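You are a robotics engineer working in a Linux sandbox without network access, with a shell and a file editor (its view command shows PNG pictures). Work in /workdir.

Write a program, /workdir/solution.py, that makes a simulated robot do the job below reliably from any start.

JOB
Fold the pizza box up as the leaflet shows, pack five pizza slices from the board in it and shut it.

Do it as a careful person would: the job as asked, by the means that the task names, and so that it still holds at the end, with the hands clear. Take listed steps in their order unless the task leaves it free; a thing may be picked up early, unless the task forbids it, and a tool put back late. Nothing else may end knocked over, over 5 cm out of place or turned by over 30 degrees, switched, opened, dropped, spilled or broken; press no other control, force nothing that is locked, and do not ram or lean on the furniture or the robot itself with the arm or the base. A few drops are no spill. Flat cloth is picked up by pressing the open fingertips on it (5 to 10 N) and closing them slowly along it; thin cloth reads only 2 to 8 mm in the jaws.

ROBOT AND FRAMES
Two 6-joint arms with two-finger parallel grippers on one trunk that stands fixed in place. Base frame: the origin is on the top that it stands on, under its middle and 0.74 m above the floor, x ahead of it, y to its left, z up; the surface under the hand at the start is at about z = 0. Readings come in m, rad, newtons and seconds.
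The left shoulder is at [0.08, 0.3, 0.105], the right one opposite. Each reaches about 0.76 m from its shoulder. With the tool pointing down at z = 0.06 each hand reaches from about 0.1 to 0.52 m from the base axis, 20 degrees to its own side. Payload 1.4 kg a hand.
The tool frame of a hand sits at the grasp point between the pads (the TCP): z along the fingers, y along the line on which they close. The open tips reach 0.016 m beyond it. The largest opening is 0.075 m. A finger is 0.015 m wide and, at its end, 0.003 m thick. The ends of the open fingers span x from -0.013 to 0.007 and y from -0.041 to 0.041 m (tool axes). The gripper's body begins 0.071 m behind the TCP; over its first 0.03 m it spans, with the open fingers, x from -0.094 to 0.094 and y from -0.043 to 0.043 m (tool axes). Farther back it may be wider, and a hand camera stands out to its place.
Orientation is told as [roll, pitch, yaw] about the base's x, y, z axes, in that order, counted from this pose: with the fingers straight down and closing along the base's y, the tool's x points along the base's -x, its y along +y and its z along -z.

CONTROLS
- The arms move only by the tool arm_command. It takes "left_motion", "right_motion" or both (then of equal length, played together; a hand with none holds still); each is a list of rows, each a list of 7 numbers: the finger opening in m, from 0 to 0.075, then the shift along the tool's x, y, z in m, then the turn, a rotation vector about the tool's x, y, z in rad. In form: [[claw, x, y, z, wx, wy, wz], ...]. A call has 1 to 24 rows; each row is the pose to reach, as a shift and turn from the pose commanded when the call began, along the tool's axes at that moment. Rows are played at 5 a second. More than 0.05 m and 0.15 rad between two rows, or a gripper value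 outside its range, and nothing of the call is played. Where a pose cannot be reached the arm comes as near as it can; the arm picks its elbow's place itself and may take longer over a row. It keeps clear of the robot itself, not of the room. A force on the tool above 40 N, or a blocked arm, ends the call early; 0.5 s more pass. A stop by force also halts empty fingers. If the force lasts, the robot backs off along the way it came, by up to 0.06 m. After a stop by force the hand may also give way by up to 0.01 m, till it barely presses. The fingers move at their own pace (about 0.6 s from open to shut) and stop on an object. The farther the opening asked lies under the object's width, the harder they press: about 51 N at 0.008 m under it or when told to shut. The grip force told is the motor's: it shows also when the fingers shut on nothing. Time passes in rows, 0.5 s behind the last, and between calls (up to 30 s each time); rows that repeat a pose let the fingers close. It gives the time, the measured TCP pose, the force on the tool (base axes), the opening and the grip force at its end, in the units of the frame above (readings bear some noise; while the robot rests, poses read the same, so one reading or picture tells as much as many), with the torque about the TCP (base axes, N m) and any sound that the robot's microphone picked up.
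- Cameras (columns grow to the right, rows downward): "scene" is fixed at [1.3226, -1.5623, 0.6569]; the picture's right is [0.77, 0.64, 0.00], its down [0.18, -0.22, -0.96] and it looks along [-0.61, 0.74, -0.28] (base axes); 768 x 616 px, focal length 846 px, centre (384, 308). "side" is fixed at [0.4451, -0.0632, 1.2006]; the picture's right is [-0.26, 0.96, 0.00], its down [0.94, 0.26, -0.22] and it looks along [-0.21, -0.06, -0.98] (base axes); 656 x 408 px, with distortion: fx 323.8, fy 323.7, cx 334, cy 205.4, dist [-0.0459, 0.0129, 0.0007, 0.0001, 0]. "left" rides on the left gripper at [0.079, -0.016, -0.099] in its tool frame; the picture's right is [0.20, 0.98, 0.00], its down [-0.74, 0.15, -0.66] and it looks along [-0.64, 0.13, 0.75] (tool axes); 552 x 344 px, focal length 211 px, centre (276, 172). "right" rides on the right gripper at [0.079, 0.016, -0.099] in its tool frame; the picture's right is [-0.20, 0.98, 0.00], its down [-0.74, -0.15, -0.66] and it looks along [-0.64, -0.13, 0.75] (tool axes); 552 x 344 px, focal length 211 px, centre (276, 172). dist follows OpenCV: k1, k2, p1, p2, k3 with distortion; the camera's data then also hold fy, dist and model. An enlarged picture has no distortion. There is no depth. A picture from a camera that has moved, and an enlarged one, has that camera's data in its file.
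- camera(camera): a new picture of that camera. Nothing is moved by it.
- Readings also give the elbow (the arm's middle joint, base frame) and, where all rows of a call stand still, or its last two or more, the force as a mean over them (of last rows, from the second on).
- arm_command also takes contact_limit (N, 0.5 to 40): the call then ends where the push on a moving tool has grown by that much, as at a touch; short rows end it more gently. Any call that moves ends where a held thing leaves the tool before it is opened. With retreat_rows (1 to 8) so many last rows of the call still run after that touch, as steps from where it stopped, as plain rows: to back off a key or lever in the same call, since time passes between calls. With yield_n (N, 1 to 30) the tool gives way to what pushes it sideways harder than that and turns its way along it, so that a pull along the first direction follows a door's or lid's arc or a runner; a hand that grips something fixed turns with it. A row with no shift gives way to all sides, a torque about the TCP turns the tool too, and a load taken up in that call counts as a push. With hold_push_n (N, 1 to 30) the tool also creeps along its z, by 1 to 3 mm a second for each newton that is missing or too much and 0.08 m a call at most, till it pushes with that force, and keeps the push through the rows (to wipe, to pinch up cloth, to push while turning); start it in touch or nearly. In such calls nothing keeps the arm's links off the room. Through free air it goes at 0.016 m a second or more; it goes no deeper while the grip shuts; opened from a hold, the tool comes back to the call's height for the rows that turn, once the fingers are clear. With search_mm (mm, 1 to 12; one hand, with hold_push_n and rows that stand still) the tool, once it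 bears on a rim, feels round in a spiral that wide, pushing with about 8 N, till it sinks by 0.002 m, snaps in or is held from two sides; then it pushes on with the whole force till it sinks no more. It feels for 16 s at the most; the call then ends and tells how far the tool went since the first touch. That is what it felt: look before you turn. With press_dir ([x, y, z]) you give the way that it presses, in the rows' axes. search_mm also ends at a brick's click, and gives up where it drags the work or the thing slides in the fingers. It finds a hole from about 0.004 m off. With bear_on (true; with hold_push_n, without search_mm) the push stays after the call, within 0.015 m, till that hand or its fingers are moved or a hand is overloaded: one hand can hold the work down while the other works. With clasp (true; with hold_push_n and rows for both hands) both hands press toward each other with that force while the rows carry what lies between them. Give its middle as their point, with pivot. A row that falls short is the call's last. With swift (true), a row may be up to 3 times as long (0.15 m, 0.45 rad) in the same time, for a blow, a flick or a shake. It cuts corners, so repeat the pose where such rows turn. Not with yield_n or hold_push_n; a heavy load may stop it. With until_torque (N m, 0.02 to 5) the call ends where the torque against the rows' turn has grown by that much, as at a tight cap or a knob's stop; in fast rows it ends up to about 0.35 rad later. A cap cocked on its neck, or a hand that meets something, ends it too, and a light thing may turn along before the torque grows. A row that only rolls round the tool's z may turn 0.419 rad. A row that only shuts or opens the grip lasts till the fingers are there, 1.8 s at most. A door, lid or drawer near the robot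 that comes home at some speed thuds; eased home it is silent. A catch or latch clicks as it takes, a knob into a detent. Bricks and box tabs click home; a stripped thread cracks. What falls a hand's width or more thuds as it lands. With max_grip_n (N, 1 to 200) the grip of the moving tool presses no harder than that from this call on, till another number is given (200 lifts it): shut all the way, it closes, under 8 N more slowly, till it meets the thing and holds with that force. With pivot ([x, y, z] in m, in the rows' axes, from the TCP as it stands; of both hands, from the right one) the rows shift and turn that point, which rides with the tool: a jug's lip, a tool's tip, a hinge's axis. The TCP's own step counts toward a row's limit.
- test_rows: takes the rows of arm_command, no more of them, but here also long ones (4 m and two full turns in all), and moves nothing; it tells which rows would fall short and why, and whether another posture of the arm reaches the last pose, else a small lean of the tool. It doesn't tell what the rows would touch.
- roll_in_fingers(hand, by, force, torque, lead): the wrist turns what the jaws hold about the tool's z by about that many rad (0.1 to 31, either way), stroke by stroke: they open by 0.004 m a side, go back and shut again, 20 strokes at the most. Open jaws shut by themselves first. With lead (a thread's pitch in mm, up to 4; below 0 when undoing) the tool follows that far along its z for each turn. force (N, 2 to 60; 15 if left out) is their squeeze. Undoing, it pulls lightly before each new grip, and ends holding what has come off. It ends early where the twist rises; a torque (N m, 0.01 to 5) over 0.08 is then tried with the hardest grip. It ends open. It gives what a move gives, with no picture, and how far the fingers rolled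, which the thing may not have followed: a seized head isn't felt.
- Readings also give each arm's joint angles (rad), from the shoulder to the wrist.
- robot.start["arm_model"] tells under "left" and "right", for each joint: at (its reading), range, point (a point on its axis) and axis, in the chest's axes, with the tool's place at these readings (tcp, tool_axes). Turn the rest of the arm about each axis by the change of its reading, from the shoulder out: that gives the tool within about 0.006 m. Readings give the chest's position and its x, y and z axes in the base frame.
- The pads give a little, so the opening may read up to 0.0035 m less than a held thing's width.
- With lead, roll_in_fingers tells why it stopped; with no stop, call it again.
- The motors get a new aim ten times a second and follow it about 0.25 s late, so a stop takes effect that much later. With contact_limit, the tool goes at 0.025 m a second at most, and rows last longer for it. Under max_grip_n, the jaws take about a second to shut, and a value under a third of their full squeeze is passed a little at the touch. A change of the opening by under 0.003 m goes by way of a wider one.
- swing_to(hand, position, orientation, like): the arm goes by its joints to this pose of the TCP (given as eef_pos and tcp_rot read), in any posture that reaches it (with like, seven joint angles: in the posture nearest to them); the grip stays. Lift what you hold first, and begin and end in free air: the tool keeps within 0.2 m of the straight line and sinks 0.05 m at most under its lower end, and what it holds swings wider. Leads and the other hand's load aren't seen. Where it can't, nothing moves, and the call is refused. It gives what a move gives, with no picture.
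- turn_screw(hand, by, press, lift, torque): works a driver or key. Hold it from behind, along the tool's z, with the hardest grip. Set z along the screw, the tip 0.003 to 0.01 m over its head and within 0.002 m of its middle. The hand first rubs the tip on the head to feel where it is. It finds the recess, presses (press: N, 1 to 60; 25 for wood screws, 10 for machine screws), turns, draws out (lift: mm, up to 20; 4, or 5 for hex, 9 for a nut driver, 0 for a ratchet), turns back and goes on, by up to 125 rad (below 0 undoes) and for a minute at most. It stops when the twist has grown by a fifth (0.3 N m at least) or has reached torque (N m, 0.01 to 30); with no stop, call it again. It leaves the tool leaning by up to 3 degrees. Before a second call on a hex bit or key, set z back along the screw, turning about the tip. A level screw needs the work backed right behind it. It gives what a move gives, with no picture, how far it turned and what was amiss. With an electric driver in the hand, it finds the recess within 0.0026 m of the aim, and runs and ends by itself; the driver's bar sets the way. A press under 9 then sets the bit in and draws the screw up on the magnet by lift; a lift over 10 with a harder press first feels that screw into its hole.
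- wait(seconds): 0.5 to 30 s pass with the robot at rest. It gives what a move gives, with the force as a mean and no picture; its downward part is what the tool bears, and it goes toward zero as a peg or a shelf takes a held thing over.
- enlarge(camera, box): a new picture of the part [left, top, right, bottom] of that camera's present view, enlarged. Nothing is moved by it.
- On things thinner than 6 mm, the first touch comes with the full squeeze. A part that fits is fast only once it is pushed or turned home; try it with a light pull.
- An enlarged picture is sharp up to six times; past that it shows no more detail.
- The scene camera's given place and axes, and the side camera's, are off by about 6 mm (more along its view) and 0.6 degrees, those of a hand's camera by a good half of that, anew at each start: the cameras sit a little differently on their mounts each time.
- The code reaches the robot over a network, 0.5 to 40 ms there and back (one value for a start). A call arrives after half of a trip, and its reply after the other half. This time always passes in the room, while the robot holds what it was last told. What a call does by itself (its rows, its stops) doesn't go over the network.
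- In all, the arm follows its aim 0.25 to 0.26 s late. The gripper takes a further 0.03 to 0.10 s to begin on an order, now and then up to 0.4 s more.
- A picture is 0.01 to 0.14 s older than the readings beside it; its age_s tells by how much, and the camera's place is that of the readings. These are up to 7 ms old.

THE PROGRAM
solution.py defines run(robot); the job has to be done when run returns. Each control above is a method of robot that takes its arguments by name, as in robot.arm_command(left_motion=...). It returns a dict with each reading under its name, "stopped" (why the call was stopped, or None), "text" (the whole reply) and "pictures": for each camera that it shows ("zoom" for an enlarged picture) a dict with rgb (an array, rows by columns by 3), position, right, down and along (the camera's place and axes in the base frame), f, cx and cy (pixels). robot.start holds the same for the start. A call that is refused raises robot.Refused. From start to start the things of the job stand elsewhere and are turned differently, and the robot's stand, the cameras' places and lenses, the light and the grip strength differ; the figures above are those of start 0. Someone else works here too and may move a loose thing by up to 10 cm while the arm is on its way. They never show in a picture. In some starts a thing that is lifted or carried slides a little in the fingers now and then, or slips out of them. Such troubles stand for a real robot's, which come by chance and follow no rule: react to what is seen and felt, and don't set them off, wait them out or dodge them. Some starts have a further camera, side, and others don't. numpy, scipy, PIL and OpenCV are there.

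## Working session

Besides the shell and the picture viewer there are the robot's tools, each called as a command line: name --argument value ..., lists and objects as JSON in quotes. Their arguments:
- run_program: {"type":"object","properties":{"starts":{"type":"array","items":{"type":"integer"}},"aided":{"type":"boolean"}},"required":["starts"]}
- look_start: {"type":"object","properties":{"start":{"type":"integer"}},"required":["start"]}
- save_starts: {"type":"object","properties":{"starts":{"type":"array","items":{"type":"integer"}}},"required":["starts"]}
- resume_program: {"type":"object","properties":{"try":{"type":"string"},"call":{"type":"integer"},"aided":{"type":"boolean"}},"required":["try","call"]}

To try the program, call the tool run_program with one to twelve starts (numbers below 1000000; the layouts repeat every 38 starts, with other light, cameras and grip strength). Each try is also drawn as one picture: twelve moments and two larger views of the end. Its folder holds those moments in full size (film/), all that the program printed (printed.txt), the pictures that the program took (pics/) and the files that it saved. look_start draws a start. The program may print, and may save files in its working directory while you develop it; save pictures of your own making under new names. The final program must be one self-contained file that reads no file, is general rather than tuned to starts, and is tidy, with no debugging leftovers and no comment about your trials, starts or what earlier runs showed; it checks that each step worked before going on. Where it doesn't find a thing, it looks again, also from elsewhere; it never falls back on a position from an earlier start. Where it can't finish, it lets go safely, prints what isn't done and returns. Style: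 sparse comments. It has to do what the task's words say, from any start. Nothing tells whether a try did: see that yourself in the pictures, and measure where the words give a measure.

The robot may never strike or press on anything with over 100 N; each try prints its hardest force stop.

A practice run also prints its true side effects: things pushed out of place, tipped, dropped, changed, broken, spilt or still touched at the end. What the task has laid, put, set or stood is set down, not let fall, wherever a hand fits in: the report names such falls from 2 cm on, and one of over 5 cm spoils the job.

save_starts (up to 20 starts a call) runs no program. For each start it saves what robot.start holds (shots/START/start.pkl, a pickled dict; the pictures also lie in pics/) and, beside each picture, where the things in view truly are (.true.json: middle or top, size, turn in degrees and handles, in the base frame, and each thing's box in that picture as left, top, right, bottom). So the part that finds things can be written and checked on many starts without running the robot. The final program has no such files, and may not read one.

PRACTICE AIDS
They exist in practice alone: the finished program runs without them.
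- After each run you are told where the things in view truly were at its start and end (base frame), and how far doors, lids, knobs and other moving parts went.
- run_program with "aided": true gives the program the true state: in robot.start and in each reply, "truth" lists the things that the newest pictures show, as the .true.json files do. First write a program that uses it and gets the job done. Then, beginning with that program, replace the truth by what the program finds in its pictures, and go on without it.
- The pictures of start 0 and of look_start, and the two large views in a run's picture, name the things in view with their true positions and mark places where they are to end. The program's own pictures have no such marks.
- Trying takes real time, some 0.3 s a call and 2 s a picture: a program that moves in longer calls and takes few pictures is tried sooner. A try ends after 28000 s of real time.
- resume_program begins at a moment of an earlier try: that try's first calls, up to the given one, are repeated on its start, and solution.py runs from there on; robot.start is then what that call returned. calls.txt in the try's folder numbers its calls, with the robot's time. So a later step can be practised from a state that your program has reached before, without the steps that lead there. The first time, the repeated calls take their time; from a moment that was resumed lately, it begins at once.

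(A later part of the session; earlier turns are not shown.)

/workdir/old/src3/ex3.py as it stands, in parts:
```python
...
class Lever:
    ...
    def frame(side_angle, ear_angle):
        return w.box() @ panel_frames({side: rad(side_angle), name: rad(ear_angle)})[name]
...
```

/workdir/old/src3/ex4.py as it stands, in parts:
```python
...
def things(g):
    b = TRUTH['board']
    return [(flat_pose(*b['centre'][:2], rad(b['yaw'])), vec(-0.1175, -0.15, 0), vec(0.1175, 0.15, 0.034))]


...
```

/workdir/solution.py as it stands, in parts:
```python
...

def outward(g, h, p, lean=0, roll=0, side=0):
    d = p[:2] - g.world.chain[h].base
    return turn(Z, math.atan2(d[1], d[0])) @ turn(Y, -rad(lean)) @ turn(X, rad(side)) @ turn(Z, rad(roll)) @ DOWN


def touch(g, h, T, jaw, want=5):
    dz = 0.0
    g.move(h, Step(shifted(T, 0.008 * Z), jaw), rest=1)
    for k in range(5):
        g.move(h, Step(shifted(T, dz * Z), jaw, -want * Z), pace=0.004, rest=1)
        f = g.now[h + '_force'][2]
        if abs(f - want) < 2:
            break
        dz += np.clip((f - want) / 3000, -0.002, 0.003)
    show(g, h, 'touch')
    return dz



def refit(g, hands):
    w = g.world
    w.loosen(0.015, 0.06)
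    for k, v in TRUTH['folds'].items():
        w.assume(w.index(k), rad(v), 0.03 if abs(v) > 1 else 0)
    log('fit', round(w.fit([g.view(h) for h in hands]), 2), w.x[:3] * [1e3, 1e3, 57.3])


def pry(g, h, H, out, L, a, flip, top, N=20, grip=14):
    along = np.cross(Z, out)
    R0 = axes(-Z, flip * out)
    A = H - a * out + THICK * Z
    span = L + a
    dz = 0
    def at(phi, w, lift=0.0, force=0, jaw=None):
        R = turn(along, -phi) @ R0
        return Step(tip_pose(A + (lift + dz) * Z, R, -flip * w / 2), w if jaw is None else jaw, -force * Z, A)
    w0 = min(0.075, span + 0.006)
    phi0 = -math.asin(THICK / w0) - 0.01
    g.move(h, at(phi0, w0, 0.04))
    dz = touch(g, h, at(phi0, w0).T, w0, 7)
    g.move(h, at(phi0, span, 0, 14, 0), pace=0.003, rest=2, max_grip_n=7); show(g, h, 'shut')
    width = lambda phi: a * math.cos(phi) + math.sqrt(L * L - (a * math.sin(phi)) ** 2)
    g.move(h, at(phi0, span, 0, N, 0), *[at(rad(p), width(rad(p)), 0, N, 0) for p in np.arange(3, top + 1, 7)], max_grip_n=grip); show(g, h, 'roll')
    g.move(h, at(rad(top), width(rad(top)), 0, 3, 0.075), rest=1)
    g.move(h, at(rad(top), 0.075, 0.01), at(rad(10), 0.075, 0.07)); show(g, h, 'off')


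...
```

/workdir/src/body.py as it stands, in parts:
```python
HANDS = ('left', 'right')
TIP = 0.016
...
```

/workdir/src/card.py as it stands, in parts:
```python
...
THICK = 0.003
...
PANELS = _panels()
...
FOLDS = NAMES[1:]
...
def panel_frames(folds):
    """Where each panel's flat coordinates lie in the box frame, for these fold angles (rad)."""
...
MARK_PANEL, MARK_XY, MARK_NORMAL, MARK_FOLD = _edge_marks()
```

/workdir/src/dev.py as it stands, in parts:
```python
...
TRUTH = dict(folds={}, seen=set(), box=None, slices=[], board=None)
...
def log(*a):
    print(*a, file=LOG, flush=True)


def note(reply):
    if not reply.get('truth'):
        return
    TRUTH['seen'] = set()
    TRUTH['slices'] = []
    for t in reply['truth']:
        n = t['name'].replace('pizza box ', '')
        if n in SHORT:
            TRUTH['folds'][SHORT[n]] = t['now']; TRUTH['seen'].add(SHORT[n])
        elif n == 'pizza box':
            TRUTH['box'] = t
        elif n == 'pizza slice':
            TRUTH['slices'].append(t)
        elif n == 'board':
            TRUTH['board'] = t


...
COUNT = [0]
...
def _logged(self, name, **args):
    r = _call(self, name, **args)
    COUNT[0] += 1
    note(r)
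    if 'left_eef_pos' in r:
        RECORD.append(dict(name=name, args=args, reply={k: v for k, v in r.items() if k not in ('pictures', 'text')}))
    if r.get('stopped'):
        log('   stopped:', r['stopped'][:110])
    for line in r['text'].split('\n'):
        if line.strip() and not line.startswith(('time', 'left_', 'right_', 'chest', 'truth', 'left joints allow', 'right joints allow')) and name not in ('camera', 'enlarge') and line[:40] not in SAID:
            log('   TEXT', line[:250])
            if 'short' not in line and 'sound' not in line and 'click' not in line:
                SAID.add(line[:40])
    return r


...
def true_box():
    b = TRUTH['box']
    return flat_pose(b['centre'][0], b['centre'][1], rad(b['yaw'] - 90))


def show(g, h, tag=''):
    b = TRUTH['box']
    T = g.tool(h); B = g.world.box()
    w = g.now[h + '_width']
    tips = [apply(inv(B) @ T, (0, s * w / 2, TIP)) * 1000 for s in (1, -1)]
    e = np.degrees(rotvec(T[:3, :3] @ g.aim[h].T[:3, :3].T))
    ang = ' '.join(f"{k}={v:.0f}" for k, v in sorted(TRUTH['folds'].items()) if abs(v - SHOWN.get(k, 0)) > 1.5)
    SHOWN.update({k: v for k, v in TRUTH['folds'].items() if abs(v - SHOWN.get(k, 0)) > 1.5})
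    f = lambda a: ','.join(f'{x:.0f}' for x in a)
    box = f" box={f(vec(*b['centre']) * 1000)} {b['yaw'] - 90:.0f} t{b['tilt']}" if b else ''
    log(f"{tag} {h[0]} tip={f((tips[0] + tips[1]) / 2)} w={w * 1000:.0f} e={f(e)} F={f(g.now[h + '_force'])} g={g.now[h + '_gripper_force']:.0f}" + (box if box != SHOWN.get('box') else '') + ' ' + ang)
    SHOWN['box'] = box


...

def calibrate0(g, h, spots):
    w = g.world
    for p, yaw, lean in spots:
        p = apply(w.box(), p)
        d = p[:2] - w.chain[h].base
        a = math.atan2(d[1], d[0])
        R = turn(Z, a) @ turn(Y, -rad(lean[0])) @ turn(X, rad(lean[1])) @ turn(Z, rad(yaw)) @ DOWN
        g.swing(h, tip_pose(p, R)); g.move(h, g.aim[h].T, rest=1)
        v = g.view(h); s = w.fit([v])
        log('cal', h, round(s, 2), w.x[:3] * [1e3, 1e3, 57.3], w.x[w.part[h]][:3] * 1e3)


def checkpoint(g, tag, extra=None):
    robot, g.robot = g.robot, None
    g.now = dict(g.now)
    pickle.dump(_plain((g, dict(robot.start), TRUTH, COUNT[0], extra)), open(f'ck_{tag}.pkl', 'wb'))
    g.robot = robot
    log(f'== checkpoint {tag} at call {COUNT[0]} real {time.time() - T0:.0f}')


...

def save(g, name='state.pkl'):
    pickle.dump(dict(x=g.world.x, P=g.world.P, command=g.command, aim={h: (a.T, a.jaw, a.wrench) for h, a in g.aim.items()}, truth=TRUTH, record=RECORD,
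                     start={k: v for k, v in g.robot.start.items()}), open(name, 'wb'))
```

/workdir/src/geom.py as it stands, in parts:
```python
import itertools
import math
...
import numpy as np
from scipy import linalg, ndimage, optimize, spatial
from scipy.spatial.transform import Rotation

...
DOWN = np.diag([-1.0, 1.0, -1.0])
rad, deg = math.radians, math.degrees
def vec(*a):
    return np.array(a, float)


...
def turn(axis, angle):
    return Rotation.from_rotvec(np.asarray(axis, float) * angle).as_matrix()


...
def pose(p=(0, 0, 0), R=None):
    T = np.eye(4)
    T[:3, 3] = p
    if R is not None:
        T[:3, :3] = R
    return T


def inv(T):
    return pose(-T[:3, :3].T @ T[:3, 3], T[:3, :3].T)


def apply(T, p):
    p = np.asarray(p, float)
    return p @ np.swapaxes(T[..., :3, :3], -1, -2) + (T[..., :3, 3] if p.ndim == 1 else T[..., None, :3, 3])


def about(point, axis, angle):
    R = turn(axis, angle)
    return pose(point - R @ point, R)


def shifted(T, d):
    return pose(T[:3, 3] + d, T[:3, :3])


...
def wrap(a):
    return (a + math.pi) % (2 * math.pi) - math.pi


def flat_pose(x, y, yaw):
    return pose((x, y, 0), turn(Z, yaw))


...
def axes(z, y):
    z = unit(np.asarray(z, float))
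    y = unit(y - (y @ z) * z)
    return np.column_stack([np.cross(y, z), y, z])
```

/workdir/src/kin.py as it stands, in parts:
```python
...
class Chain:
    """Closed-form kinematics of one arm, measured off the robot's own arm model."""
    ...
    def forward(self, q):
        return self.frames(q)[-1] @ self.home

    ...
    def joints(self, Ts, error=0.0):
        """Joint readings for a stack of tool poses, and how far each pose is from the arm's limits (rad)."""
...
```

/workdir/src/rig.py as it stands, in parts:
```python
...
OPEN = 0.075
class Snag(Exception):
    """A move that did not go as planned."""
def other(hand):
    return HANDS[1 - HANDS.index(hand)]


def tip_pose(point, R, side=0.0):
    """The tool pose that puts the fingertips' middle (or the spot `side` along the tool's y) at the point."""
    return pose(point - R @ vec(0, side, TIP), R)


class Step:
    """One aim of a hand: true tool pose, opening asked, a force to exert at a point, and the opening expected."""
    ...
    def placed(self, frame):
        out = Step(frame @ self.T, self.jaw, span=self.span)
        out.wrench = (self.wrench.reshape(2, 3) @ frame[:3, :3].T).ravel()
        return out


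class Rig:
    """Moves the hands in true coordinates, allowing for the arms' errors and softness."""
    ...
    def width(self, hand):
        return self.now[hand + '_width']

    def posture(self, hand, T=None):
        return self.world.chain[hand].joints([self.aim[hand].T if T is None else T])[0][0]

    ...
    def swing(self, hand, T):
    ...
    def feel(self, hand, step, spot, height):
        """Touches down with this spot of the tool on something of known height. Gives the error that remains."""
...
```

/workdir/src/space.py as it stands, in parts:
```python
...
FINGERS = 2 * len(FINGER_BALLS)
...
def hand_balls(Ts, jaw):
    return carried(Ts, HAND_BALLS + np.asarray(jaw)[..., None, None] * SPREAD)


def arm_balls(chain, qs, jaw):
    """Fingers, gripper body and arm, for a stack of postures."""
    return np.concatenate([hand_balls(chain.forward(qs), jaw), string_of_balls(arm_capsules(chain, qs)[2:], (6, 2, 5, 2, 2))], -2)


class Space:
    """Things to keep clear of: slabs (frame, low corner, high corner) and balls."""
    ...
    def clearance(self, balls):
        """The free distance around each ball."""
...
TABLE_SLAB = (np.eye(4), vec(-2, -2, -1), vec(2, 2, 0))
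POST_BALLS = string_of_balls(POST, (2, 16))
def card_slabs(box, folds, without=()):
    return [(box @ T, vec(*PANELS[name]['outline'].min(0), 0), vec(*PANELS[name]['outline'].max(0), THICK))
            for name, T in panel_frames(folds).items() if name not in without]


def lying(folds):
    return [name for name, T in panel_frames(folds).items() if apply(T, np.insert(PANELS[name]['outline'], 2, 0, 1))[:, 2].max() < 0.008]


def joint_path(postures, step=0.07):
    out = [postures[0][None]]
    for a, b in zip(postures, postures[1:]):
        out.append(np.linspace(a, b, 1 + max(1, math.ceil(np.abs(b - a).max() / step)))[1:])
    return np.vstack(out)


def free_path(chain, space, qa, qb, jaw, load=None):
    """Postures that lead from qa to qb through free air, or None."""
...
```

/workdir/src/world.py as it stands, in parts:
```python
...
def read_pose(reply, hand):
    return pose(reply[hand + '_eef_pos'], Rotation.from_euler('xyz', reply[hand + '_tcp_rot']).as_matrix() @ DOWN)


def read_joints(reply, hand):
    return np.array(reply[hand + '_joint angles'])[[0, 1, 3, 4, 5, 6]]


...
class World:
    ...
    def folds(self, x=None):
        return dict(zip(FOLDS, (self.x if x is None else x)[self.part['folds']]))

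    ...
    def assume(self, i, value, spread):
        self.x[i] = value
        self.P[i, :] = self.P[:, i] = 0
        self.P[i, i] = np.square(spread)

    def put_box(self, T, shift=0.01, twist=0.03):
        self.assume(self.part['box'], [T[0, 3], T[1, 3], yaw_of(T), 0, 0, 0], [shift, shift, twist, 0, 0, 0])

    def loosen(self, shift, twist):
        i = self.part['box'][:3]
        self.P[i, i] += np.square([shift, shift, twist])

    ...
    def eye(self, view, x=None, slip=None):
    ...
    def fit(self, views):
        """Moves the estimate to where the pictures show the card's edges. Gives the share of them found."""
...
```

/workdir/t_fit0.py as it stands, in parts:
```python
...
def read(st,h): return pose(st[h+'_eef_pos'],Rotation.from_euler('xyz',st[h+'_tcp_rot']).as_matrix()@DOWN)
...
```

```bash
cd /workdir; cat > src/ops.py <<'E'


# The ways to work the card, all in the box's frame. Angles are in degrees here.
WIDTH = {'side': 0.0492, 'wing': 0.0411, 'flap': 0.0413, 'inner': 0.0537}
PLACES = {'side': (0, -0.04, 0.04), 'wing': (-0.215, -0.235, -0.195), 'flap': (0, -0.04, 0.04, -0.08, 0.08),
          'inner': (0, -0.035, 0.035)}


def kind(name):
    return name.rstrip('+-')


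def sign(name):
    return -1 if name[-1] == '-' else 1


def frames_at(angles):
    return panel_frames({name: rad(a) for name, a in angles.items()})


def span(a, b, step):
    return np.linspace(a, b, 2 + int(abs(b - a) / step))


class Move:
    def __init__(self, *steps, feel=None, **options):
        self.steps, self.feel, self.options = steps, feel, options


class Way:
    """One way to do a job: its moves, what speaks against it, and the spots that need the table under them."""

    def __init__(self, *moves, cost=0.0, ground=()):
        self.moves, self.cost, self.ground = moves, cost, np.reshape(ground, (-1, 3))
        self.steps = [s for m in moves for s in m.steps]
        self.Ts = np.array([s.T for s in self.steps])
        self.spans = np.array([s.span for s in self.steps])


class Crease:
    """A place on a crease that lies on the table, with one fingertip inside of it and one outside."""

    def __init__(self, name, s, flip):
        panel = PANELS['rim' if name == 'inner' else name]
        self.along, self.out = panel['axis'], np.cross(Z, panel['axis'])
        self.point = panel['point'] * (1, 1, 0) + s * np.abs(self.along)
        self.width, self.flip = WIDTH[kind(name)], flip

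    def step(self, inside, roll, width, jaw=None, press=0, lift=0.0):
        anchor = self.point - inside * self.out + (THICK + lift) * Z
        R = turn(self.along, rad(roll)) @ axes(-Z, self.flip * self.out)
        return Step(tip_pose(anchor, R, -self.flip * width / 2), width if jaw is None else jaw, -press * Z, anchor, width)

    def across(self, inside, roll, bite):
        s = min(0.99, (inside * math.sin(rad(roll)) + bite) / self.width)
        return inside * math.cos(rad(roll)) + self.width * math.sqrt(1 - s * s)


def lever(name, s, flip, rest, top=48):
    """One fingertip pins the card inside the crease; the other squeezes the panel's edge and rolls it up."""
    c = Crease(name, s, flip)
    flat = rest < 8
    bite = 0.0 if flat else c.width * math.sin(rad(rest))
    inside = min(0.018 if flat else 0.028, 0.067 - c.width * math.cos(rad(rest)))
    first = -3 if flat else 0
    press, grip = (22, 14 if flat else 10) if name == 'inner' else (20, 12 if flat else 8)
    last = c.across(inside, top, bite)
    return Way(Move(c.step(inside, first, OPEN, lift=0.02 + bite)),
               Move(c.step(inside, first, OPEN), feel=(0, -flip * OPEN / 2, TIP)),
               Move(c.step(inside, first, c.across(inside, first, bite), 0, 14), pace=0.003, rest=2, max_grip_n=7),
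               Move(*[c.step(inside, r, c.across(inside, r, bite), 0, press) for r in np.linspace(first, top, 8)], max_grip_n=grip, rest=1),
               Move(c.step(inside, top, last, OPEN, 3), c.step(inside, top - 10, OPEN, lift=0.004), c.step(inside, 15, OPEN, lift=0.01),
                    c.step(0.01, 0, OPEN, lift=0.06)),
               ground=[c.point - inside * c.out, c.point + c.width * c.out])


def overfold(name, s, flip, rest, top, seconds):
    """Pinches a raised panel and holds it well past upright, so that it stays up."""
    c = Crease(name, s, flip)
    wide = c.width * max(0, math.cos(rad(rest))) + 0.018
    pinch = c.step(0.0015, 0, THICK, 0, lift=0.007 if top < 50 else 0.014)

    def rolled(r, jaw=0):
        return Step(about(c.point + THICK / 2 * Z, c.along, rad(r)) @ pinch.T, jaw)

    return Way(Move(c.step(0.007, 0, wide, lift=c.width + 0.01)),
               Move(c.step(0.007, 0, wide, lift=0.005), rest=1),
               Move(c.step(0.007, 0, wide, 0, lift=0.005), pinch, pace=0.005, rest=2, max_grip_n=30),
               Move(*map(rolled, span(0, top, 8)[1:]), rest=5 * seconds, max_grip_n=200),
               Move(*map(rolled, span(top, 0, 8)[1:]), *[c.step(0.007, 0, 0.03, lift=z) for z in (0.007, 0.007, c.width + 0.01)]),
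               ground=[c.point])


def turn_ear(name, flip, angles, first, top):
    """Pinches an ear from above and turns it in about its crease."""
    side, end = PANELS[name]['parent'], np.sign(PANELS[name]['point'][0])

    def at(s, e, jaw=0, lift=0.0, facing=None):
        F = frames_at({side: s, name: e})[name]
        G = frames_at({side: 85, name: e if facing is None else facing})[name]
        tip = apply(F, (end * 0.112, sign(name) * 0.154, THICK / 2)) + lift * Z
        return Step(tip_pose(tip, axes(-sign(name) * G[:3, 1], flip * G[:3, 2])), jaw)

    rest = max(first, min(top, 0.59 * top - 1))
    return Way(Move(at(angles[side], angles[name], 0.044, 0.034, first)),
               Move(at(angles[side], angles[name], 0.044, 0, first), rest=1),
               Move(at(85, first), rest=2, max_grip_n=40),
               Move(*[at(85, e) for e in span(first, top, 8)[1:]], rest=5),
               Move(*[at(85, e) for e in span(top, rest, 8)[1:]], at(85, rest, 0.04), at(81, rest, 0.04), at(81, rest, 0.04, 0.034)),
               cost=(first - angles[name]) / 40 + (150 - top) / 30)


def lock_front(s, flip, curl, tilt=32):
    """The outer finger raises the front wall; the inner finger then folds the inner wall down till the tabs click."""
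    hinge = vec(0.079, s, THICK / 2)

    def way(angle):
        return vec(math.cos(rad(angle)), 0, math.sin(rad(angle)))

    def step(outer, tilt, width, push=0, press=0, jaw=None):
        R = axes(way(270 - tilt), flip * way(-tilt))
        return Step(tip_pose(outer, R, flip * width / 2), width if jaw is None else jaw, -push * X - press * Z, outer, width)

    def raising(front):
        outer = hinge + 0.046 * way(front) + THICK / 2 * way(front - 90)
        return step(outer, tilt, OPEN, 8)

    def folding(total):
        rim = hinge + 0.0491 * Z + 0.0067 * way(45 + total / 2)
        inner = rim + 0.036 * way(total) + THICK / 2 * way(total - 90)
        outer = vec(0.0805, s, min(0.046, inner[2] - 0.004 * (270 - total) / 20))
        d = inner - outer
        lean = min(tilt, deg(math.atan2(d[2], -d[0])))
        return step(outer, lean, np.linalg.norm(d), 4, 5)

    home = vec(0.0805, s, 0.015)
    start = vec(0.144, s, 0.001)
    return Way(Move(step(start + 0.06 * way(90 - tilt), tilt, OPEN)),
               Move(step(start, tilt, OPEN), feel=(0, flip * OPEN / 2, TIP)),
               Move(step(start - 0.008 * X, tilt, OPEN, 4, 2), *map(raising, span(6, 91, 8)), pace=0.006, rest=1),
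               Move(step(vec(0.0805, s, 0.046), tilt, 0.05, 7), rest=2),
               Move(*map(folding, span(90 + curl + 10, 262, 8)), rest=1),
               Move(step(home, 0, 0.01, jaw=0), rest=4),
               Move(step(home + 0.008 * X, 0, 0.03), step(home + 0.008 * X, 0, 0.03), step(home + 0.008 * X + 0.05 * Z, 0, 0.03)),
               ground=[start])
E
cat > src/plan.py <<'E'


CELL = 0.015
AROUND = np.stack(np.meshgrid(*[np.arange(-0.9, 0.9, CELL)] * 2, indexing='ij'), -1)


def lookup(raster, corner, cell, xy):
    i = np.clip(np.round((xy - corner) / cell).astype(int), 0, np.array(raster.shape) - 1)
    return raster[i[..., 0], i[..., 1]]


def stand_map(chain, paths):
    """For each place of an arm's foot in the box's frame: how far it is inside the region whence one of the paths is in reach."""
    feet = AROUND.reshape(-1, 2)
    good = np.zeros(len(feet), bool)
    for Ts in paths:
        left = np.nonzero(~good & (np.linalg.norm(feet - Ts[0, :2, 3], axis=1) < 0.7))[0]
        for T in Ts[np.unique(np.linspace(0, len(Ts) - 1, 12).astype(int))]:
            d = T[:2, 3] - feet[left]
            ahead = np.zeros((len(left), 4, 4))
            c, s = (d / (np.linalg.norm(d, axis=1, keepdims=True) + 1e-9)).T[..., None]
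            ahead[:, 0], ahead[:, 1], ahead[:, 2] = c * T[0] + s * T[1], c * T[1] - s * T[0], T[2]
            ahead[:, :2, 3] = chain.base + np.outer(np.linalg.norm(d, axis=1), (1, 0))
            left = left[chain.joints(ahead)[1] > 0.1]
        good[left] = True
    good = good.reshape(AROUND.shape[:2])
    return (ndimage.distance_transform_edt(good) - 0.5) * CELL


class Job:
    """One step of the work: the ways to do it, the panels that the hand is meant to touch, and how the box is held."""

    def __init__(self, name, rank, angles, make, busy=(), hold=None):
        self.name, self.rank, self.angles, self.make, self.busy, self.hold = name, rank, dict(angles), make, busy, hold
        self.folds = {n: rad(a) for n, a in angles.items()}

    @functools.cached_property
    def ways(self):
        card = Space(card_slabs(np.eye(4), self.folds, [*self.busy, *lying(self.folds)]))
        ways = []
        for way in self.make():
            free = card.clearance(hand_balls(way.Ts, way.spans)).min()
            way.cost += 100 * max(0, 0.008 - free)
            if free > -0.002:
                ways.append(way)
        return ways


def wall_grips(angles, leans=(0,)):
    """Pinches from above on the walls that stand: pose at rest, pose upright, and cost."""
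    out = []
    for name, places in (('side+', PLACES['side']), ('side-', PLACES['side']), ('front', (0, -0.07, 0.07))):
        if angles[name] > (85 if name == 'front' else 40):
            along = PANELS[name]['axis']
            across = np.cross(Z, along)
            for s, flip, lean in itertools.product(places, (1, -1), leans):
                foot = PANELS[name]['point'] + s * np.abs(along) - 0.003 * across * (name == 'front')
                R = turn(across, rad(lean)) @ axes(-Z, flip * across)
                tips = [foot + turn(along, rad(a)) @ across * 0.027 for a in (angles[name], 90)]
                out.append((*[tip_pose(tip, R) for tip in tips], abs(lean) / 40 + abs(s)))
    return out


class Hands(Rig):
    """Chooses hands and postures for the jobs, and keeps the arms clear of things and of each other."""

    def __init__(self, robot):
        super().__init__(robot)
        self.site = None
        self.holding = None
        self.maps = {}

    def space(self, hand):
        w = self.world
        return Space([TABLE_SLAB] + card_slabs(w.box(), w.folds()) + self.site.slabs(), np.vstack([POST_BALLS, self.balls(other(hand))]))

    def travel(self, hand, step, load=None):
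        chain = self.world.chain[hand]
        if not self.synced[hand]:
            self.swing(hand, self.aim[hand].T)
        jaw = max(step.span, self.width(hand))
        route = free_path(chain, self.space(hand), self.posture(hand), self.posture(hand, step.T), jaw, load)
        if route is None:
            raise Snag('no free path')
        steps = [Step(T, step.jaw) for T in chain.forward(joint_path(route, 0.13))[1:]]
        self.move(hand, *steps, pace=0.045, **({} if load is not None else {'max_grip_n': 200}))

    def sweep(self, hand, way, box):
        """The balls of the arm along this way and the room that it has, if it is in reach and clear of things."""
        q, room = self.world.reach(hand, box @ way.Ts)
        if room.min() > 0.05 and (self.site.support(apply(box, way.ground)) > 0.008).all():
            balls = arm_balls(self.world.chain[hand], q, way.spans)
            if Space(self.site.slabs(), POST_BALLS).clearance(balls).min() > 0.003:
                return balls, room.min()

    def holds(self, hand, job, box):
        """The poses in which this hand could hold the box: approach, hold and cost."""
        if job.hold == 'wall':
            return [(box @ rest, box @ up, cost) for rest, up, cost in wall_grips(job.angles, (0, 20, -20, 35, -35))]
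        out = []
        for spot in job.hold:
            p = apply(box, (*spot, THICK))
            d = p[:2] - self.world.chain[hand].base
            if self.site.support(p) > 0.015 and np.linalg.norm(d) < 0.62:
                for lean, roll in itertools.product((0, 12, 24, 34), (0, 50, -50, 95, -95)):
                    T = tip_pose(p, turn(Z, math.atan2(d[1], d[0])) @ turn(Y, -rad(lean)) @ turn(Z, rad(roll)) @ DOWN)
                    out.append((T, T, lean / 60 + abs(roll) / 500 + 0.3 * (abs(spot[0]) > 0.079)))
        return out

    def find_hold(self, hand, job, box, avoid):
        """The best hold for this hand that keeps out of the other one's way: cost, approach and hold."""
        avoid = Space(balls=avoid)
        if self.holding == hand and job.hold != 'wall' and box is self.here and avoid.clearance(self.balls(hand))[FINGERS:].min() > 0.02:
            spot = apply(inv(box) @ self.aim[hand].T, (0, 0, TIP))[:2]
            if np.linalg.norm(np.array(job.hold) - spot, axis=1).min() < 0.02:
                return -0.5, None, None
        holds = self.holds(hand, job, box)
        if not holds:
            return None
        near, Ts, cost = (np.array(a) for a in zip(*holds))
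        q, room = self.world.reach(hand, Ts)
        ok = np.nonzero((room > 0.1) & (self.world.reach(hand, pose(0.045 * Z) @ near)[1] > 0.03))[0]
        if not len(ok):
            return None
        balls = arm_balls(self.world.chain[hand], q[ok], 0.0)
        free = Space(card_slabs(box, job.folds, lying(job.folds)) + self.site.slabs(), POST_BALLS).clearance(balls)
        free = free[:, FINGERS * (job.hold == 'wall'):].min(1)
        apart = avoid.clearance(balls).min(1)
        cost = cost[ok] + 40 * np.maximum(0, 0.02 - free) + 30 * np.maximum(0, 0.035 - apart) + 100 * (np.minimum(free, apart) < 0.005)
        i = np.argmin(cost)
        return (cost[i], near[ok[i]], Ts[ok[i]]) if cost[i] < 50 else None

    def choose(self, jobs, box=None):
        """The best job, hand, way and hold with the box at this place, or None."""
        self.here = self.world.box()
        box = self.here if box is None else box
        options = [(way.cost + 4 * max(0, 0.25 - found[1]) + 0.3 * (hand == self.holding), job, hand, way, found[0])
                   for job in jobs for way in job.ways for hand in HANDS for found in [self.sweep(hand, way, box)] if found]
        best = None
        for cost, job, hand, way, balls in sorted(options, key=lambda o: o[0])[:14]:
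            if best and cost - 0.5 > best[0]:
                break
            hold = self.find_hold(other(hand), job, box, balls) if job.hold else (0, None, None)
            if hold and (not best or cost + hold[0] < best[0]):
                best = (cost + hold[0], job, hand, way, balls, hold[1:])
        return best and best[1:]

    def let_go(self):
        if self.holding:
            hand, self.holding = self.holding, None
            T, jaw = self.aim[hand].T, 0.0 if self.aim[hand].wrench.any() else 0.035
            self.move(hand, Step(T, jaw), Step(T, jaw), Step(shifted(T, 0.045 * Z), jaw))

    def make_room(self, hand, balls):
        """Takes this hand out of the way of the balls, if it is in it."""
        avoid, chain = Space(balls=balls), self.world.chain[hand]
        if avoid.clearance(self.balls(hand)).min() > 0.03:
            return
        outward = 1 if hand == 'left' else -1
        Ts = np.array([pose(np.r_[chain.base, 0.135] + r * turn(Z, a)[:, 0], turn(Z, a) @ DOWN)
                       for a in outward * np.radians([-40, -20, 0, 20, 40, 60]) for r in (0.2, 0.28, 0.35)])
        q = chain.joints(Ts)[0]
        parked = arm_balls(chain, q, 0.03)
        free = np.minimum(avoid.clearance(parked), self.space(hand).clearance(parked) + 0.02).min(1)
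        best = np.argmax(np.minimum(free, 0.06) - 0.005 * np.abs(q - self.posture(hand)).sum(1))
        self.travel(hand, Step(Ts[best], self.aim[hand].jaw))

    def take_hold(self, hand, near, T, pinch):
        jaw = 0.045 if pinch else 0.0
        above = Step(shifted(near, 0.04 * Z), jaw)
        self.make_room(other(hand), arm_balls(self.world.chain[hand], self.world.reach(hand, [above.T, T])[0], jaw))
        self.travel(hand, above)
        self.holding = hand
        if pinch:
            self.move(hand, Step(near, jaw), Step(T, 0), rest=3, max_grip_n=40)
        else:
            self.move(hand, Step(shifted(T, 0.005 * Z), 0), Step(T, 0, -18 * Z), pace=0.012, rest=1)

    def perform(self, job, hand, way, balls, hold):
        if not job.hold or hold[0] is not None:
            self.let_go()
            if job.hold:
                self.take_hold(other(hand), *hold, job.hold == 'wall')
            else:
                self.make_room(other(hand), balls)
        box = self.world.box()
        self.travel(hand, way.steps[0].placed(box))
        for move in way.moves[1:]:
            self.play(hand, move, box)

    def play(self, hand, move, box):
        steps = [s.placed(box) for s in move.steps]
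        if move.feel is None:
            self.move(hand, *steps, **move.options)
        else:
            height = apply(steps[0].T, move.feel)[2]
            box[2, 3] += self.feel(hand, steps[0], move.feel, THICK if height > 0.002 else 0.0)

    def margins(self, key, paths, places):
        """For each hand, how far the box could be off from each place (x, y, heading) with one of the paths in reach."""
        if key not in self.maps:
            self.maps[key] = stand_map(self.world.chain['left'], paths())
        return np.array([lookup(self.maps[key], AROUND[0, 0], CELL, seen_from(places, self.world.chain[h].base)) for h in HANDS])

    def job_margin(self, job, places):
        work = self.margins(job.name, lambda: [way.Ts for way in job.ways], places)
        if job.hold == 'wall':
            work = np.minimum(work, self.margins('wall', lambda: [T[None] for _, T, _ in wall_grips(job.angles, (0, 20, -20))], places)[::-1])
        elif job.hold:
            d = np.array([np.linalg.norm(seen_from(places, self.world.chain[h].base)[:, None] - job.hold, axis=2) for h in HANDS])
            work = np.minimum(work, np.minimum(0.55 - d, d - 0.17).max(2)[::-1])
        ground = job.ways[0].ground[:, :2] if job.ways else []
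        return np.min([work.max(0)] + [self.site.support(spread(places, p)) for p in ground], 0)

    def footing(self, places, folds):
        """How clear of other things and of the table's edge the box is at each place."""
        points = np.vstack([apply(T, np.insert(MARK_XY[MARK_PANEL == i][::4], 2, 0, 1)) for i, T in enumerate(panel_frames(folds).values())])
        free = self.site.support(places[:, :2]) - 0.07
        for p in points[np.argsort(-np.linalg.norm(points[:, :2], axis=1))]:
            rows = np.nonzero(free > -0.03)[0]
            free[rows] = np.minimum(free[rows], self.site.room(spread(places[rows], p[:2]), p[2]))
        return free

    def relocate(self, jobs, ready):
        """Drags the box by one of its walls to where the most of the coming jobs can be done."""
        w = self.world
        x, y, heading = w.x[:3]
        grid = np.stack(np.meshgrid(x + 0.02 * np.arange(-int((x - 0.08) / 0.02), (0.6 - x) / 0.02),
                                    y + 0.02 * np.arange(-int((y + 0.6) / 0.02), (0.6 - y) / 0.02),
                                    heading + np.radians(np.arange(0, 360, 10)), indexing='ij'), -1)
        places = grid.reshape(-1, 3)
        origin = np.argmin(np.abs(places - w.x[:3]).sum(1))
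        free = self.footing(places, w.folds())
        least = min(0.012, free[origin] - 0.004)
        nodes = np.nonzero(free >= least)[0]
        places, free, origin = places[nodes], free[nodes], np.searchsorted(nodes, origin)
        grips = [g for g in wall_grips(ready[0].angles) if g[2] < 0.01]
        if not grips:
            raise Snag('no wall to drag the box by')
        usable = np.vstack([self.margins(up.round(2).tobytes(), lambda: [np.array([up, shifted(up, 0.045 * Z)])], places)
                            for _, up, _ in grips]) > 0
        effort, before = csgraph.dijkstra(drag_graph(grid.shape[:3], nodes, free, usable), directed=False, indices=origin, return_predecessors=True)
        margin = np.array([self.job_margin(job, places) for job in jobs])
        score, chain = np.zeros(len(places)), np.ones(len(places), bool)
        for rank in sorted({job.rank for job in jobs}):
            group = margin[[job.rank == rank for job in jobs]]
            score += chain * ((group > 0.012) * (1 + 10 * np.minimum(group, 0.045))).sum(0)
            chain &= (group > 0.012).all(0)
        first = margin[[job in ready for job in jobs]].max(0)
        score += 30 * np.minimum(first, 0.03) + 25 * np.minimum(free, 0.04) - effort[:len(places)] / 25
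        score[first <= 0] = -np.inf
        score[origin] = -np.inf
        for _ in range(30):
            goal = np.argmax(score)
            if score[goal] == -np.inf:
                break
            if self.choose(ready, flat_pose(*places[goal])):
                route = [goal]
                while route[-1] != origin:
                    route.append(before[route[-1]])
                layer, index = np.divmod(route[::-1], len(places))
                end = 1 + np.argmax(layer[1:] != layer[1])
                grip, hand = divmod(layer[1] - 1, 2)
                return self.drag(HANDS[hand], grips[grip], places[index[1:end]], least)
            score[np.linalg.norm((places - places[goal]) * (1, 1, 0.15), axis=1) < 0.03] = -np.inf
        raise Snag('no place for the box')

    def drag(self, hand, grip, places, least):
        near, up, _ = grip
        places = np.column_stack([places[:, :2], np.unwrap(places[:, 2])])

        def line(a, b):
            return np.linspace(a, b, 2 + int(np.linalg.norm((b - a) * (1, 1, 0.2)) / 0.02))

        route, i = [], 0
        while i < len(places) - 1:
            for j in range(len(places) - 1, i, -1):
                part = line(places[i], places[j])
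                reach = self.world.reach(hand, [flat_pose(*p) @ up for p in part])[1]
                if reach.min() > 0.08 and self.footing(part, self.world.folds()).min() >= least:
                    break
            route, i = route + [flat_pose(*p) for p in part[1:]], j
        self.let_go()
        Ts = [box @ up for box in route]
        self.make_room(other(hand), arm_balls(self.world.chain[hand], self.world.reach(hand, Ts)[0], 0.0))
        box = self.world.box()
        self.take_hold(hand, box @ near, box @ up, True)
        self.move(hand, *[Step(T, 0) for T in Ts], pace=0.02, twist=0.1, rest=1)
        self.world.put_box(route[-1])
        self.let_go()
        return hand


def seen_from(places, point):
    d = (complex(*point) - (places[:, 0] + 1j * places[:, 1])) * np.exp(-1j * places[:, 2])
    return np.column_stack([d.real, d.imag])


def spread(places, point):
    d = complex(*point) * np.exp(1j * places[:, 2])
    return places[:, :2] + np.column_stack([d.real, d.imag])


def drag_graph(shape, nodes, free, usable):
    """Layer 0 holds the places with the box let go; each further layer the places with one grip on it."""
    n = len(nodes)
    number = np.full(shape, -1)
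    number.ravel()[nodes] = np.arange(n)
    number = np.pad(np.pad(number, ((1, 1), (1, 1), (0, 0)), constant_values=-1), ((0, 0), (0, 0), (1, 1)), 'wrap')
    at = np.array(np.unravel_index(nodes, shape)) + 1
    toll = 1 + 60 * np.maximum(0, 0.025 - free)
    edges = []
    for layer, ok in enumerate(usable, 1):
        a = np.nonzero(ok)[0]
        edges.append((a, layer * n + a, np.full(len(a), 6.0)))
        for step in list(itertools.product((-1, 0, 1), repeat=3))[:13]:
            b = number[tuple(at[:, a] + np.array(step)[:, None])]
            both = (b >= 0) & ok[b]
            edges.append((layer * n + a[both], layer * n + b[both], 0.25 * np.linalg.norm(step) * (toll[a[both]] + toll[b[both]])))
    a, b, cost = (np.concatenate(e) for e in zip(*edges))
    return sparse.csr_matrix((cost, (a, b)), shape=(n * (len(usable) + 1),) * 2)
E
python3 - <<'E'
s=open('/workdir/src/geom.py').read()
s=s.replace('import itertools','import functools\nimport itertools').replace('from scipy import linalg, ndimage, optimize, spatial\n','from scipy import linalg, ndimage, optimize, sparse, spatial\nfrom scipy.sparse import csgraph\n')
open('/workdir/src/geom.py','w').write(s)
E
cat > src/site.py <<'E'


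BOARD = vec(0.1175, 0.15, 0.012)
SLICE = vec(0.021, 0.0525, 0.02)


def outside(frame, half, xy):
    """The distance of points from a rectangle on the table; below zero inside it."""
    d = np.abs((xy[..., :2] - frame[:2, 3]) @ frame[:2, :2]) - half[:2]
    return np.linalg.norm(np.maximum(d, 0), axis=-1) + np.minimum(d.max(-1), 0)


class Site:
    """The table and what stands on it besides the box."""

    def __init__(self, table, half, board, slices):
        self.table, self.half, self.board, self.slices = table, half, board, slices

    def slabs(self):
        return [(self.board, BOARD * (-1, -1, 0), BOARD)] + [(T, SLICE * (-1, -1, 0), SLICE) for T in self.slices]

    def support(self, xy):
        return -outside(self.table, self.half, xy)

    def room(self, xy, height):
        """The free distance around points of the card that are at this height."""
        free = outside(self.board, BOARD, xy) if height < 0.05 else np.ones(len(xy))
        behind = xy[:, 0] - 0.08 + np.maximum(0, 0.42 - np.abs(xy[:, 1]))
        free = np.minimum(free, behind)
        if height > 0.008:
            for foot in ((0.06, 0.3), (0.06, -0.3), (0, 0)):
                free = np.minimum(free, np.linalg.norm(xy - foot, axis=1) - 0.06)
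        return free
E
cat > src/jobs.py <<'E'


BASE_SPOTS = [(u, v) for u in (-0.045, 0, 0.04) for v in (-0.07, 0, 0.07)]
FLAT_SPOTS = BASE_SPOTS + [(u, v) for u in (-0.18, -0.105, 0.105, 0.155) for v in (-0.06, 0, 0.06)]


def crease_ways(make, name, *args):
    return lambda: [make(name, s, flip, *args) for s in PLACES[kind(name)] for flip in (1, -1)]


def ear_ways(name, angles, tops):
    now = angles[name]
    return lambda: [turn_ear(name, flip, angles, now + ahead, top) for flip in (1, -1) for ahead in (0, 20) for top in tops
                    if 0.59 * (top - 15) > now + 8]


def coming_jobs(angles):
    """What is left to do, in the leaflet's order, with the angles that each job is expected to meet."""
    a, jobs = dict(angles), []

    def add(name, rank, make, busy, hold=None, **after):
        jobs.append(Job(name, rank, a, make, busy, hold))
        a.update(after)

    def raise_panel(name, rank, busy, enough, top=None, seconds=3):
        if a[name] < 8:
            add(('pry', name), rank, crease_ways(lever, name, a[name]), busy, **{name: 25})
        if a[name] < (45 if top else enough):
            add(('lever', name), rank, crease_ways(lever, name, a[name]), busy, **{name: 60})
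        if top and a[name] < enough:
            add(('overfold', name), rank, crease_ways(overfold, name, a[name], top, seconds), busy, **{name: enough + 6})

    if a['front'] < 80:
        for s in '+-':
            raise_panel('side' + s, 0, [n + s for n in ('side', 'ear', 'heel')], 66, 45)
        for name in ('ear+', 'ear-', 'heel+', 'heel-'):
            busy = [n + name[-1] for n in ('side', kind(name))]
            if a[name] < 25:
                add(('turn', name), 1, ear_ways(name, dict(a), (145, 125, 95, 70)), busy, FLAT_SPOTS, **{name: 35})
            if a[name] < 58:
                add(('finish', name), 1, ear_ways(name, dict(a), (145, 125)), busy, FLAT_SPOTS, **{name: 68})
        raise_panel('inner', 2, ['front', 'rim', 'inner'], 50)
        curl = a['rim'] + a['inner']
        add(('lock', 'front'), 3, lambda: [lock_front(s, flip, curl) for s in PLACES['inner'] for flip in (1, -1)],
            ['front', 'rim', 'inner', 'ear+', 'ear-'], BASE_SPOTS[:6], **dict.fromkeys(('front', 'rim', 'inner', 'side+', 'side-', 'ear+', 'ear-'), 90))
    for name in ('wing+', 'wing-', 'flap'):
        raise_panel(name, 4, [name], 78, 56, 10)
    return jobs


def ready_jobs(jobs):
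    first = {}
    for job in jobs:
        if job.rank == jobs[0].rank:
            first.setdefault(job.name[1], job)
    return list(first.values())
E
grep -rn "calibrate0" old/x/*.py | head -3; grep -n -B3 -A12 "calibrate0" old/x/e9.py | head -50
```

```text
old/x/e4.py:42:    calibrate0(g, 'right', [((0.05, -0.1, 0.09), 0, (10, 0)), ((0.08, 0.0, 0.08), 80, (10, 0)), ((0.0, -0.1, 0.08), -80, (0, 20)),
old/x/e5.py:8:    calibrate0(g, 'right', [((0.05, -0.1, 0.09), 0, (10, 0)), ((0.08, 0.0, 0.08), 80, (10, 0)), ((0.0, -0.1, 0.08), -80, (0, 20)),
old/x/e5.py:11:    calibrate0(g, 'left', [((0.0, 0.1, 0.09), 0, (10, 0)), ((0.05, 0.08, 0.08), 80, (25, 0)), ((-0.05, 0.1, 0.08), -80, (10, 20)),
```

```bash
cd /workdir; sed -n 1,16p old/x/e5.py; python3 - <<'E'
s=open('/workdir/src/jobs.py').read()
s=s.replace('''        if a[name] < 8:
            add(('pry', name), rank, crease_ways(lever, name, a[name]), busy, **{name: 25})
        if a[name] < (45 if top else enough):
            add(('lever', name), rank, crease_ways(lever, name, a[name]), busy, **{name: 60})
        if top and a[name] < enough:
            add(('overfold', name), rank, crease_ways(overfold, name, a[name], top, seconds), busy, **{name: enough + 6})
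''','''        def rest():
            return a[name] + a['rim'] * (name == 'inner')

        if rest() < 8:
            add(('pry', name), rank, crease_ways(lever, name, rest()), busy, **{name: 25})
        if rest() < (45 if top else enough):
            add(('lever', name), rank, crease_ways(lever, name, rest()), busy, **{name: 60})
        if top and rest() < enough:
            add(('overfold', name), rank, crease_ways(overfold, name, rest(), top, seconds), busy, **{name: enough + 6})
''')
open('/workdir/src/jobs.py','w').write(s)
s=open('/workdir/src/dev.py').read()
i=s.index('def calibrate0'); j=s.index('def checkpoint')
s=s[:i]+'''def outward(g, h, p, lean=0, roll=0, side=0):
    d = p[:2] - g.world.chain[h].base
    return turn(Z, math.atan2(d[1], d[0])) @ turn(Y, -rad(lean)) @ turn(X, rad(side)) @ turn(Z, rad(roll)) @ DOWN


def calibrate0(g, h, spots):
    w = g.world
    for p, yaw, lean in spots:
        p = apply(w.box(), p)
        T = tip_pose(p, outward(g, h, p, lean[0], yaw, lean[1]))
        g.make_room(other(h), arm_balls(w.chain[h], g.posture(h, T), OPEN))
        g.travel(h, Step(T, OPEN)); g.move(h, g.aim[h], rest=1)
        v = g.view(h); s = w.fit([v])
        log('cal', h, round(s, 2), w.x[:3] * [1e3, 1e3, 57.3], w.x[w.part[h]][:3] * 1e3)


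def true_site():
    b = TRUTH['board']
    return Site(flat_pose(0.11, -0.2, 0), vec(0.39, 0.65), flat_pose(*b['centre'][:2], rad(b['yaw'])),
                [pose(vec(*t['centre']) - 0.01 * Z, turn(Z, rad(t['yaw']))) for t in TRUTH['slices']])


def true_angles():
    return {n: TRUTH['folds'].get(n, 0.0) for n in FOLDS}


def true_look(g, h):
    w = g.world
    g.move(h, g.aim[h])
    view = g.view(h)
    b = true_box()
    if np.linalg.norm(b[:2, 3] + (0.003, 0.004) - w.x[:2]) > 0.008:
        w.put_box(shifted(b, vec(0.003, 0.004, 0)))
    w.loosen(0.008, 0.04)
    for k, v in true_angles().items():
        w.assume(w.index(k), rad(v), 0.04 if abs(v) > 1 else 0)
    share = w.fit([view])
    b = TRUTH['box']
    log('   fit', round(share, 2), 'err', (w.x[:2] - b['centre'][:2]) * 1e3, round(deg(wrap(w.x[2] - rad(b['yaw'] - 90))), 1))


_play = Hands.play


def _shown(self, hand, move, box):
    _play(self, hand, move, box)
    show(self, hand, ' ')
    if SNAP and self.job_name[0] in SNAP:
        self.view('scene', box[:3, 3] + 0.04 * Z, 0.25)


Hands.play = _shown
SNAP = set()


def work(g, until=None, most=40):
    h = 'right'
    for _ in range(most):
        jobs = coming_jobs(true_angles())
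        if not jobs or jobs[0].name == until:
            return
        t = time.process_time()
        ready = ready_jobs(jobs)
        choice = g.choose(ready)
        try:
            if choice:
                job, h = choice[:2]
                g.job_name = job.name
                log(f'# {job.name} {h} cost {choice[2].cost:.1f} call {COUNT[0]} t={g.now["time"]:.0f} cpu {time.process_time() - t:.1f}')
                g.perform(*choice)
            else:
                h = g.relocate(jobs, ready)
                log(f'# drag {h}', g.world.x[:3] * [1e3, 1e3, 57.3], f'cpu {time.process_time() - t:.1f}')
        except Snag as e:
            log('SNAG', e)
            raise
        true_look(g, h)


'''+s[j:]
s=s.replace('''    robot, g.robot = g.robot, None
''','''    robot, g.robot = g.robot, None
    g.here = None
''')
s=s[:s.index('def save(g')]
open('/workdir/src/dev.py','w').write(s)
E
cat > src/e17.py <<'E'


def run(robot):
    note(robot.start)
    g = Hands(robot)
    w = g.world
    g.site = true_site()
    w.put_box(true_box())
    calibrate0(g, 'right', [((0.05, -0.1, 0.09), 0, (10, 0)), ((0.08, 0.0, 0.08), 80, (10, 0)), ((0.0, -0.1, 0.08), -80, (0, 20)),
                            ((0.05, 0.05, 0.08), 0, (0, -25)), ((-0.02, 0.0, 0.08), 40, (-20, 0))])
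    calibrate0(g, 'left', [((0.0, 0.1, 0.09), 0, (10, 0)), ((0.05, 0.08, 0.08), 80, (25, 0)), ((-0.05, 0.1, 0.08), -80, (10, 20)),
                           ((-0.03, 0.1, 0.08), 30, (0, -25))])
    work(g, ('pry', 'inner'))
    checkpoint(g, 'ears')
    work(g, ('lock', 'front'))
    checkpoint(g, 'inner')
    SNAP.add('lock')
    work(g, ('pry', 'wing+'), 2)
    checkpoint(g, 'lock')
E
cat > fake.py <<'E'
"""Kinematic stand-in for the robot, to test the planning."""
import pickle, sys, json, glob, time
for f in 'geom kin card body world space rig ops site plan jobs dev'.split():
    exec(open(f'/workdir/src/{f}.py').read())
LOG = sys.stdout
TABLES = {}
def things(n):
    T = {}; sl = {}
    for f in glob.glob(f'/workdir/shots/{n}/pics/*.true.json'):
        for t in json.load(open(f))['things']:
            T[t['name']] = t
            if t['name'] == 'pizza slice': sl[tuple(t['centre'])] = t
    return T, list(sl.values())
class Fake:
    class Refused(Exception): pass
    def __init__(self, n):
        self.start = pickle.load(open(f'/workdir/shots/{n}/start.pkl', 'rb'))
        self.chain = {h: Chain(self.start, h) for h in HANDS}
        self.T = {h: read_pose(self.start, h) for h in HANDS}
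        self.w = {h: 0.075 for h in HANDS}
        self.t = 0
    def reply(self):
        r = dict(stopped=None, text='', time=self.t)
        for h in HANDS:
            r[h + '_eef_pos'] = self.T[h][:3, 3]; r[h + '_tcp_rot'] = Rotation.from_matrix(self.T[h][:3, :3] @ DOWN).as_euler('xyz')
            r[h + '_joint angles'] = np.insert(self.chain[h].joints([self.T[h]])[0][0], 2, 0)
            r[h + '_width'] = self.w[h]; r[h + '_force'] = np.zeros(3); r[h + '_gripper_force'] = 0
        return r
    def arm_command(self, **a):
        for h in HANDS:
            if h + '_motion' in a:
                row = a[h + '_motion'][-1]
                self.T[h] = self.T[h] @ pose(row[1:4], turn(row[4:], 1.0)); self.w[h] = row[0]
                self.t += 0.5 + 0.2 * len(a[h + '_motion'])
        return self.reply()
    def swing_to(self, hand, position, orientation, like):
        self.T[hand] = pose(position, Rotation.from_euler('xyz', orientation).as_matrix() @ DOWN)
        return self.reply()
def feel(self, hand, step, spot, height):
    self.move(hand, step); return 0.0
Rig.feel = feel
Hands.play = _play
def go(n, table=None):
    T, sl = things(n)
    g = Hands(Fake(n)); w = g.world
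    TRUTH.update(box=T['pizza box'], board=T['board'], slices=sl)
    g.site = true_site()
    if table: g.site.table, g.site.half = table
    w.put_box(true_box())
    a = dict.fromkeys(FOLDS, 0.0)
    for _ in range(60):
        jobs = coming_jobs(a)
        if not jobs: break
        t = time.process_time()
        ready = ready_jobs(jobs)
        choice = g.choose(ready)
        if choice:
            job, h = choice[:2]
            g.perform(*choice)
            k = jobs.index(job)
            a.update(job.after)
            for name, v in a.items(): w.assume(w.index(name), rad(v), 0)
            print(f'{job.name} {h} cost {choice[2].cost:.1f} t={g.now["time"]:.0f} cpu {time.process_time() - t:.1f}')
        else:
            h = g.relocate(jobs, ready)
            print(f'# drag {h}', w.x[:3] * [1e3, 1e3, 57.3], f'cpu {time.process_time() - t:.1f}')
if __name__ == '__main__':
    go(int(sys.argv[1]))
E
python3 - <<'E'
s=open('/workdir/src/jobs.py').read()
s=s.replace("jobs.append(Job(name, rank, a, make, busy, hold))","jobs.append(Job(name, rank, a, after, make, busy, hold))")
open('/workdir/src/jobs.py','w').write(s)
s=open('/workdir/src/plan.py').read()
s=s.replace('''    def __init__(self, name, rank, angles, make, busy=(), hold=None):
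        self.name, self.rank, self.angles, self.make, self.busy, self.hold = name, rank, dict(angles), make, busy, hold
''','''    def __init__(self, name, rank, angles, after, make, busy=(), hold=None):
        self.name, self.rank, self.angles, self.after = name, rank, dict(angles), after
        self.make, self.busy, self.hold = make, busy, hold
''')
open('/workdir/src/plan.py','w').write(s)
E
OMP_NUM_THREADS=1 python3 fake.py 1 2>&1 | tail -50
```

```text
def run(robot):
    g = Rig(robot); note(robot.start)
    w = g.world
    w.put_box(true_box())
    g.swing('left', pose((0.12, 0.55, 0.15), turn(Z, 1.2) @ DOWN))
    calibrate0(g, 'right', [((0.05, -0.1, 0.09), 0, (10, 0)), ((0.08, 0.0, 0.08), 80, (10, 0)), ((0.0, -0.1, 0.08), -80, (0, 20)),
                            ((0.1, 0.1, 0.08), 0, (25, 0)), ((-0.02, -0.12, 0.08), 20, (-10, -25))])
    g.swing('right', pose((0.12, -0.55, 0.15), turn(Z, -1.2) @ DOWN))
    calibrate0(g, 'left', [((0.0, 0.1, 0.09), 0, (10, 0)), ((0.05, 0.08, 0.08), 80, (25, 0)), ((-0.05, 0.1, 0.08), -80, (10, 20)),
                            ((0.05, 0.0, 0.08), 0, (35, 0)), ((-0.02, 0.12, 0.08), 20, (10, -25))])
    g.swing('left', pose((0.38, 0.3, 0.13), DOWN))
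    checkpoint(g, 'cal')
    B = w.box(); U, V = B[:3, 0], B[:3, 1]
    h = 'right'
('pry', 'side+') right cost 0.0 t=11 cpu 0.1
('lever', 'side+') right cost 0.0 t=19 cpu 0.1
('overfold', 'side+') right cost 0.0 t=30 cpu 0.1
('pry', 'side-') right cost 0.0 t=40 cpu 0.1
('lever', 'side-') right cost 0.0 t=49 cpu 0.1
('overfold', 'side-') right cost 0.0 t=59 cpu 0.1
('turn', 'heel+') left cost 0.2 t=81 cpu 2.1
('finish', 'heel+') left cost 0.2 t=92 cpu 1.0
('turn', 'ear-') right cost 0.8 t=110 cpu 1.2
('finish', 'ear-') right cost 0.8 t=121 cpu 0.7
# drag right [ 258. -153.  101.] cpu 5.0
('turn', 'heel-') right cost 0.2 t=163 cpu 1.1
('finish', 'heel-') right cost 0.2 t=175 cpu 0.5
('turn', 'ear+') right cost 0.7 t=198 cpu 1.0
('finish', 'ear+') right cost 0.2 t=210 cpu 0.2
('pry', 'inner') right cost 0.0 t=223 cpu 0.1
('lever', 'inner') right cost 0.0 t=231 cpu 0.1
('lock', 'front') left cost 0.0 t=256 cpu 0.4
('pry', 'wing-') right cost 0.0 t=271 cpu 0.2
('lever', 'wing-') right cost 0.0 t=279 cpu 0.1
('overfold', 'wing-') right cost 0.0 t=299 cpu 0.2
('pry', 'flap') right cost 0.0 t=310 cpu 0.1
('lever', 'flap') right cost 0.0 t=319 cpu 0.1
('overfold', 'flap') right cost 0.0 t=344 cpu 0.2
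# drag right [ 338. -333.  -79.] cpu 1.3
('pry', 'wing+') right cost 0.0 t=375 cpu 0.1
('lever', 'wing+') right cost 0.0 t=384 cpu 0.1
('overfold', 'wing+') right cost 0.0 t=404 cpu 0.1
```

```bash
cd /workdir; python3 - <<'E'
s=open('/workdir/src/e17.py').read()
s=s.replace("((0.05, 0.05, 0.08), 0, (0, -25)), ((-0.02, 0.0, 0.08), 40, (-20, 0))","((0.1, 0.1, 0.08), 0, (25, 0)), ((-0.02, -0.09, 0.08), 20, (-10, -25))")
s=s.replace("((-0.03, 0.1, 0.08), 30, (0, -25))","((0.05, 0.0, 0.08), 0, (35, 0)), ((-0.02, 0.12, 0.08), 20, (10, -25))")
open('/workdir/src/e17.py','w').write(s)
E
cat > build.sh <<'E'
#!/bin/bash
cd /workdir; : > solution.py; for f in geom kin card body world space rig ops site plan jobs "$@"; do cat src/$f.py >> solution.py; done; python3 -m py_compile solution.py
E
./build.sh dbg dev e17
```

```text
(no output)
```

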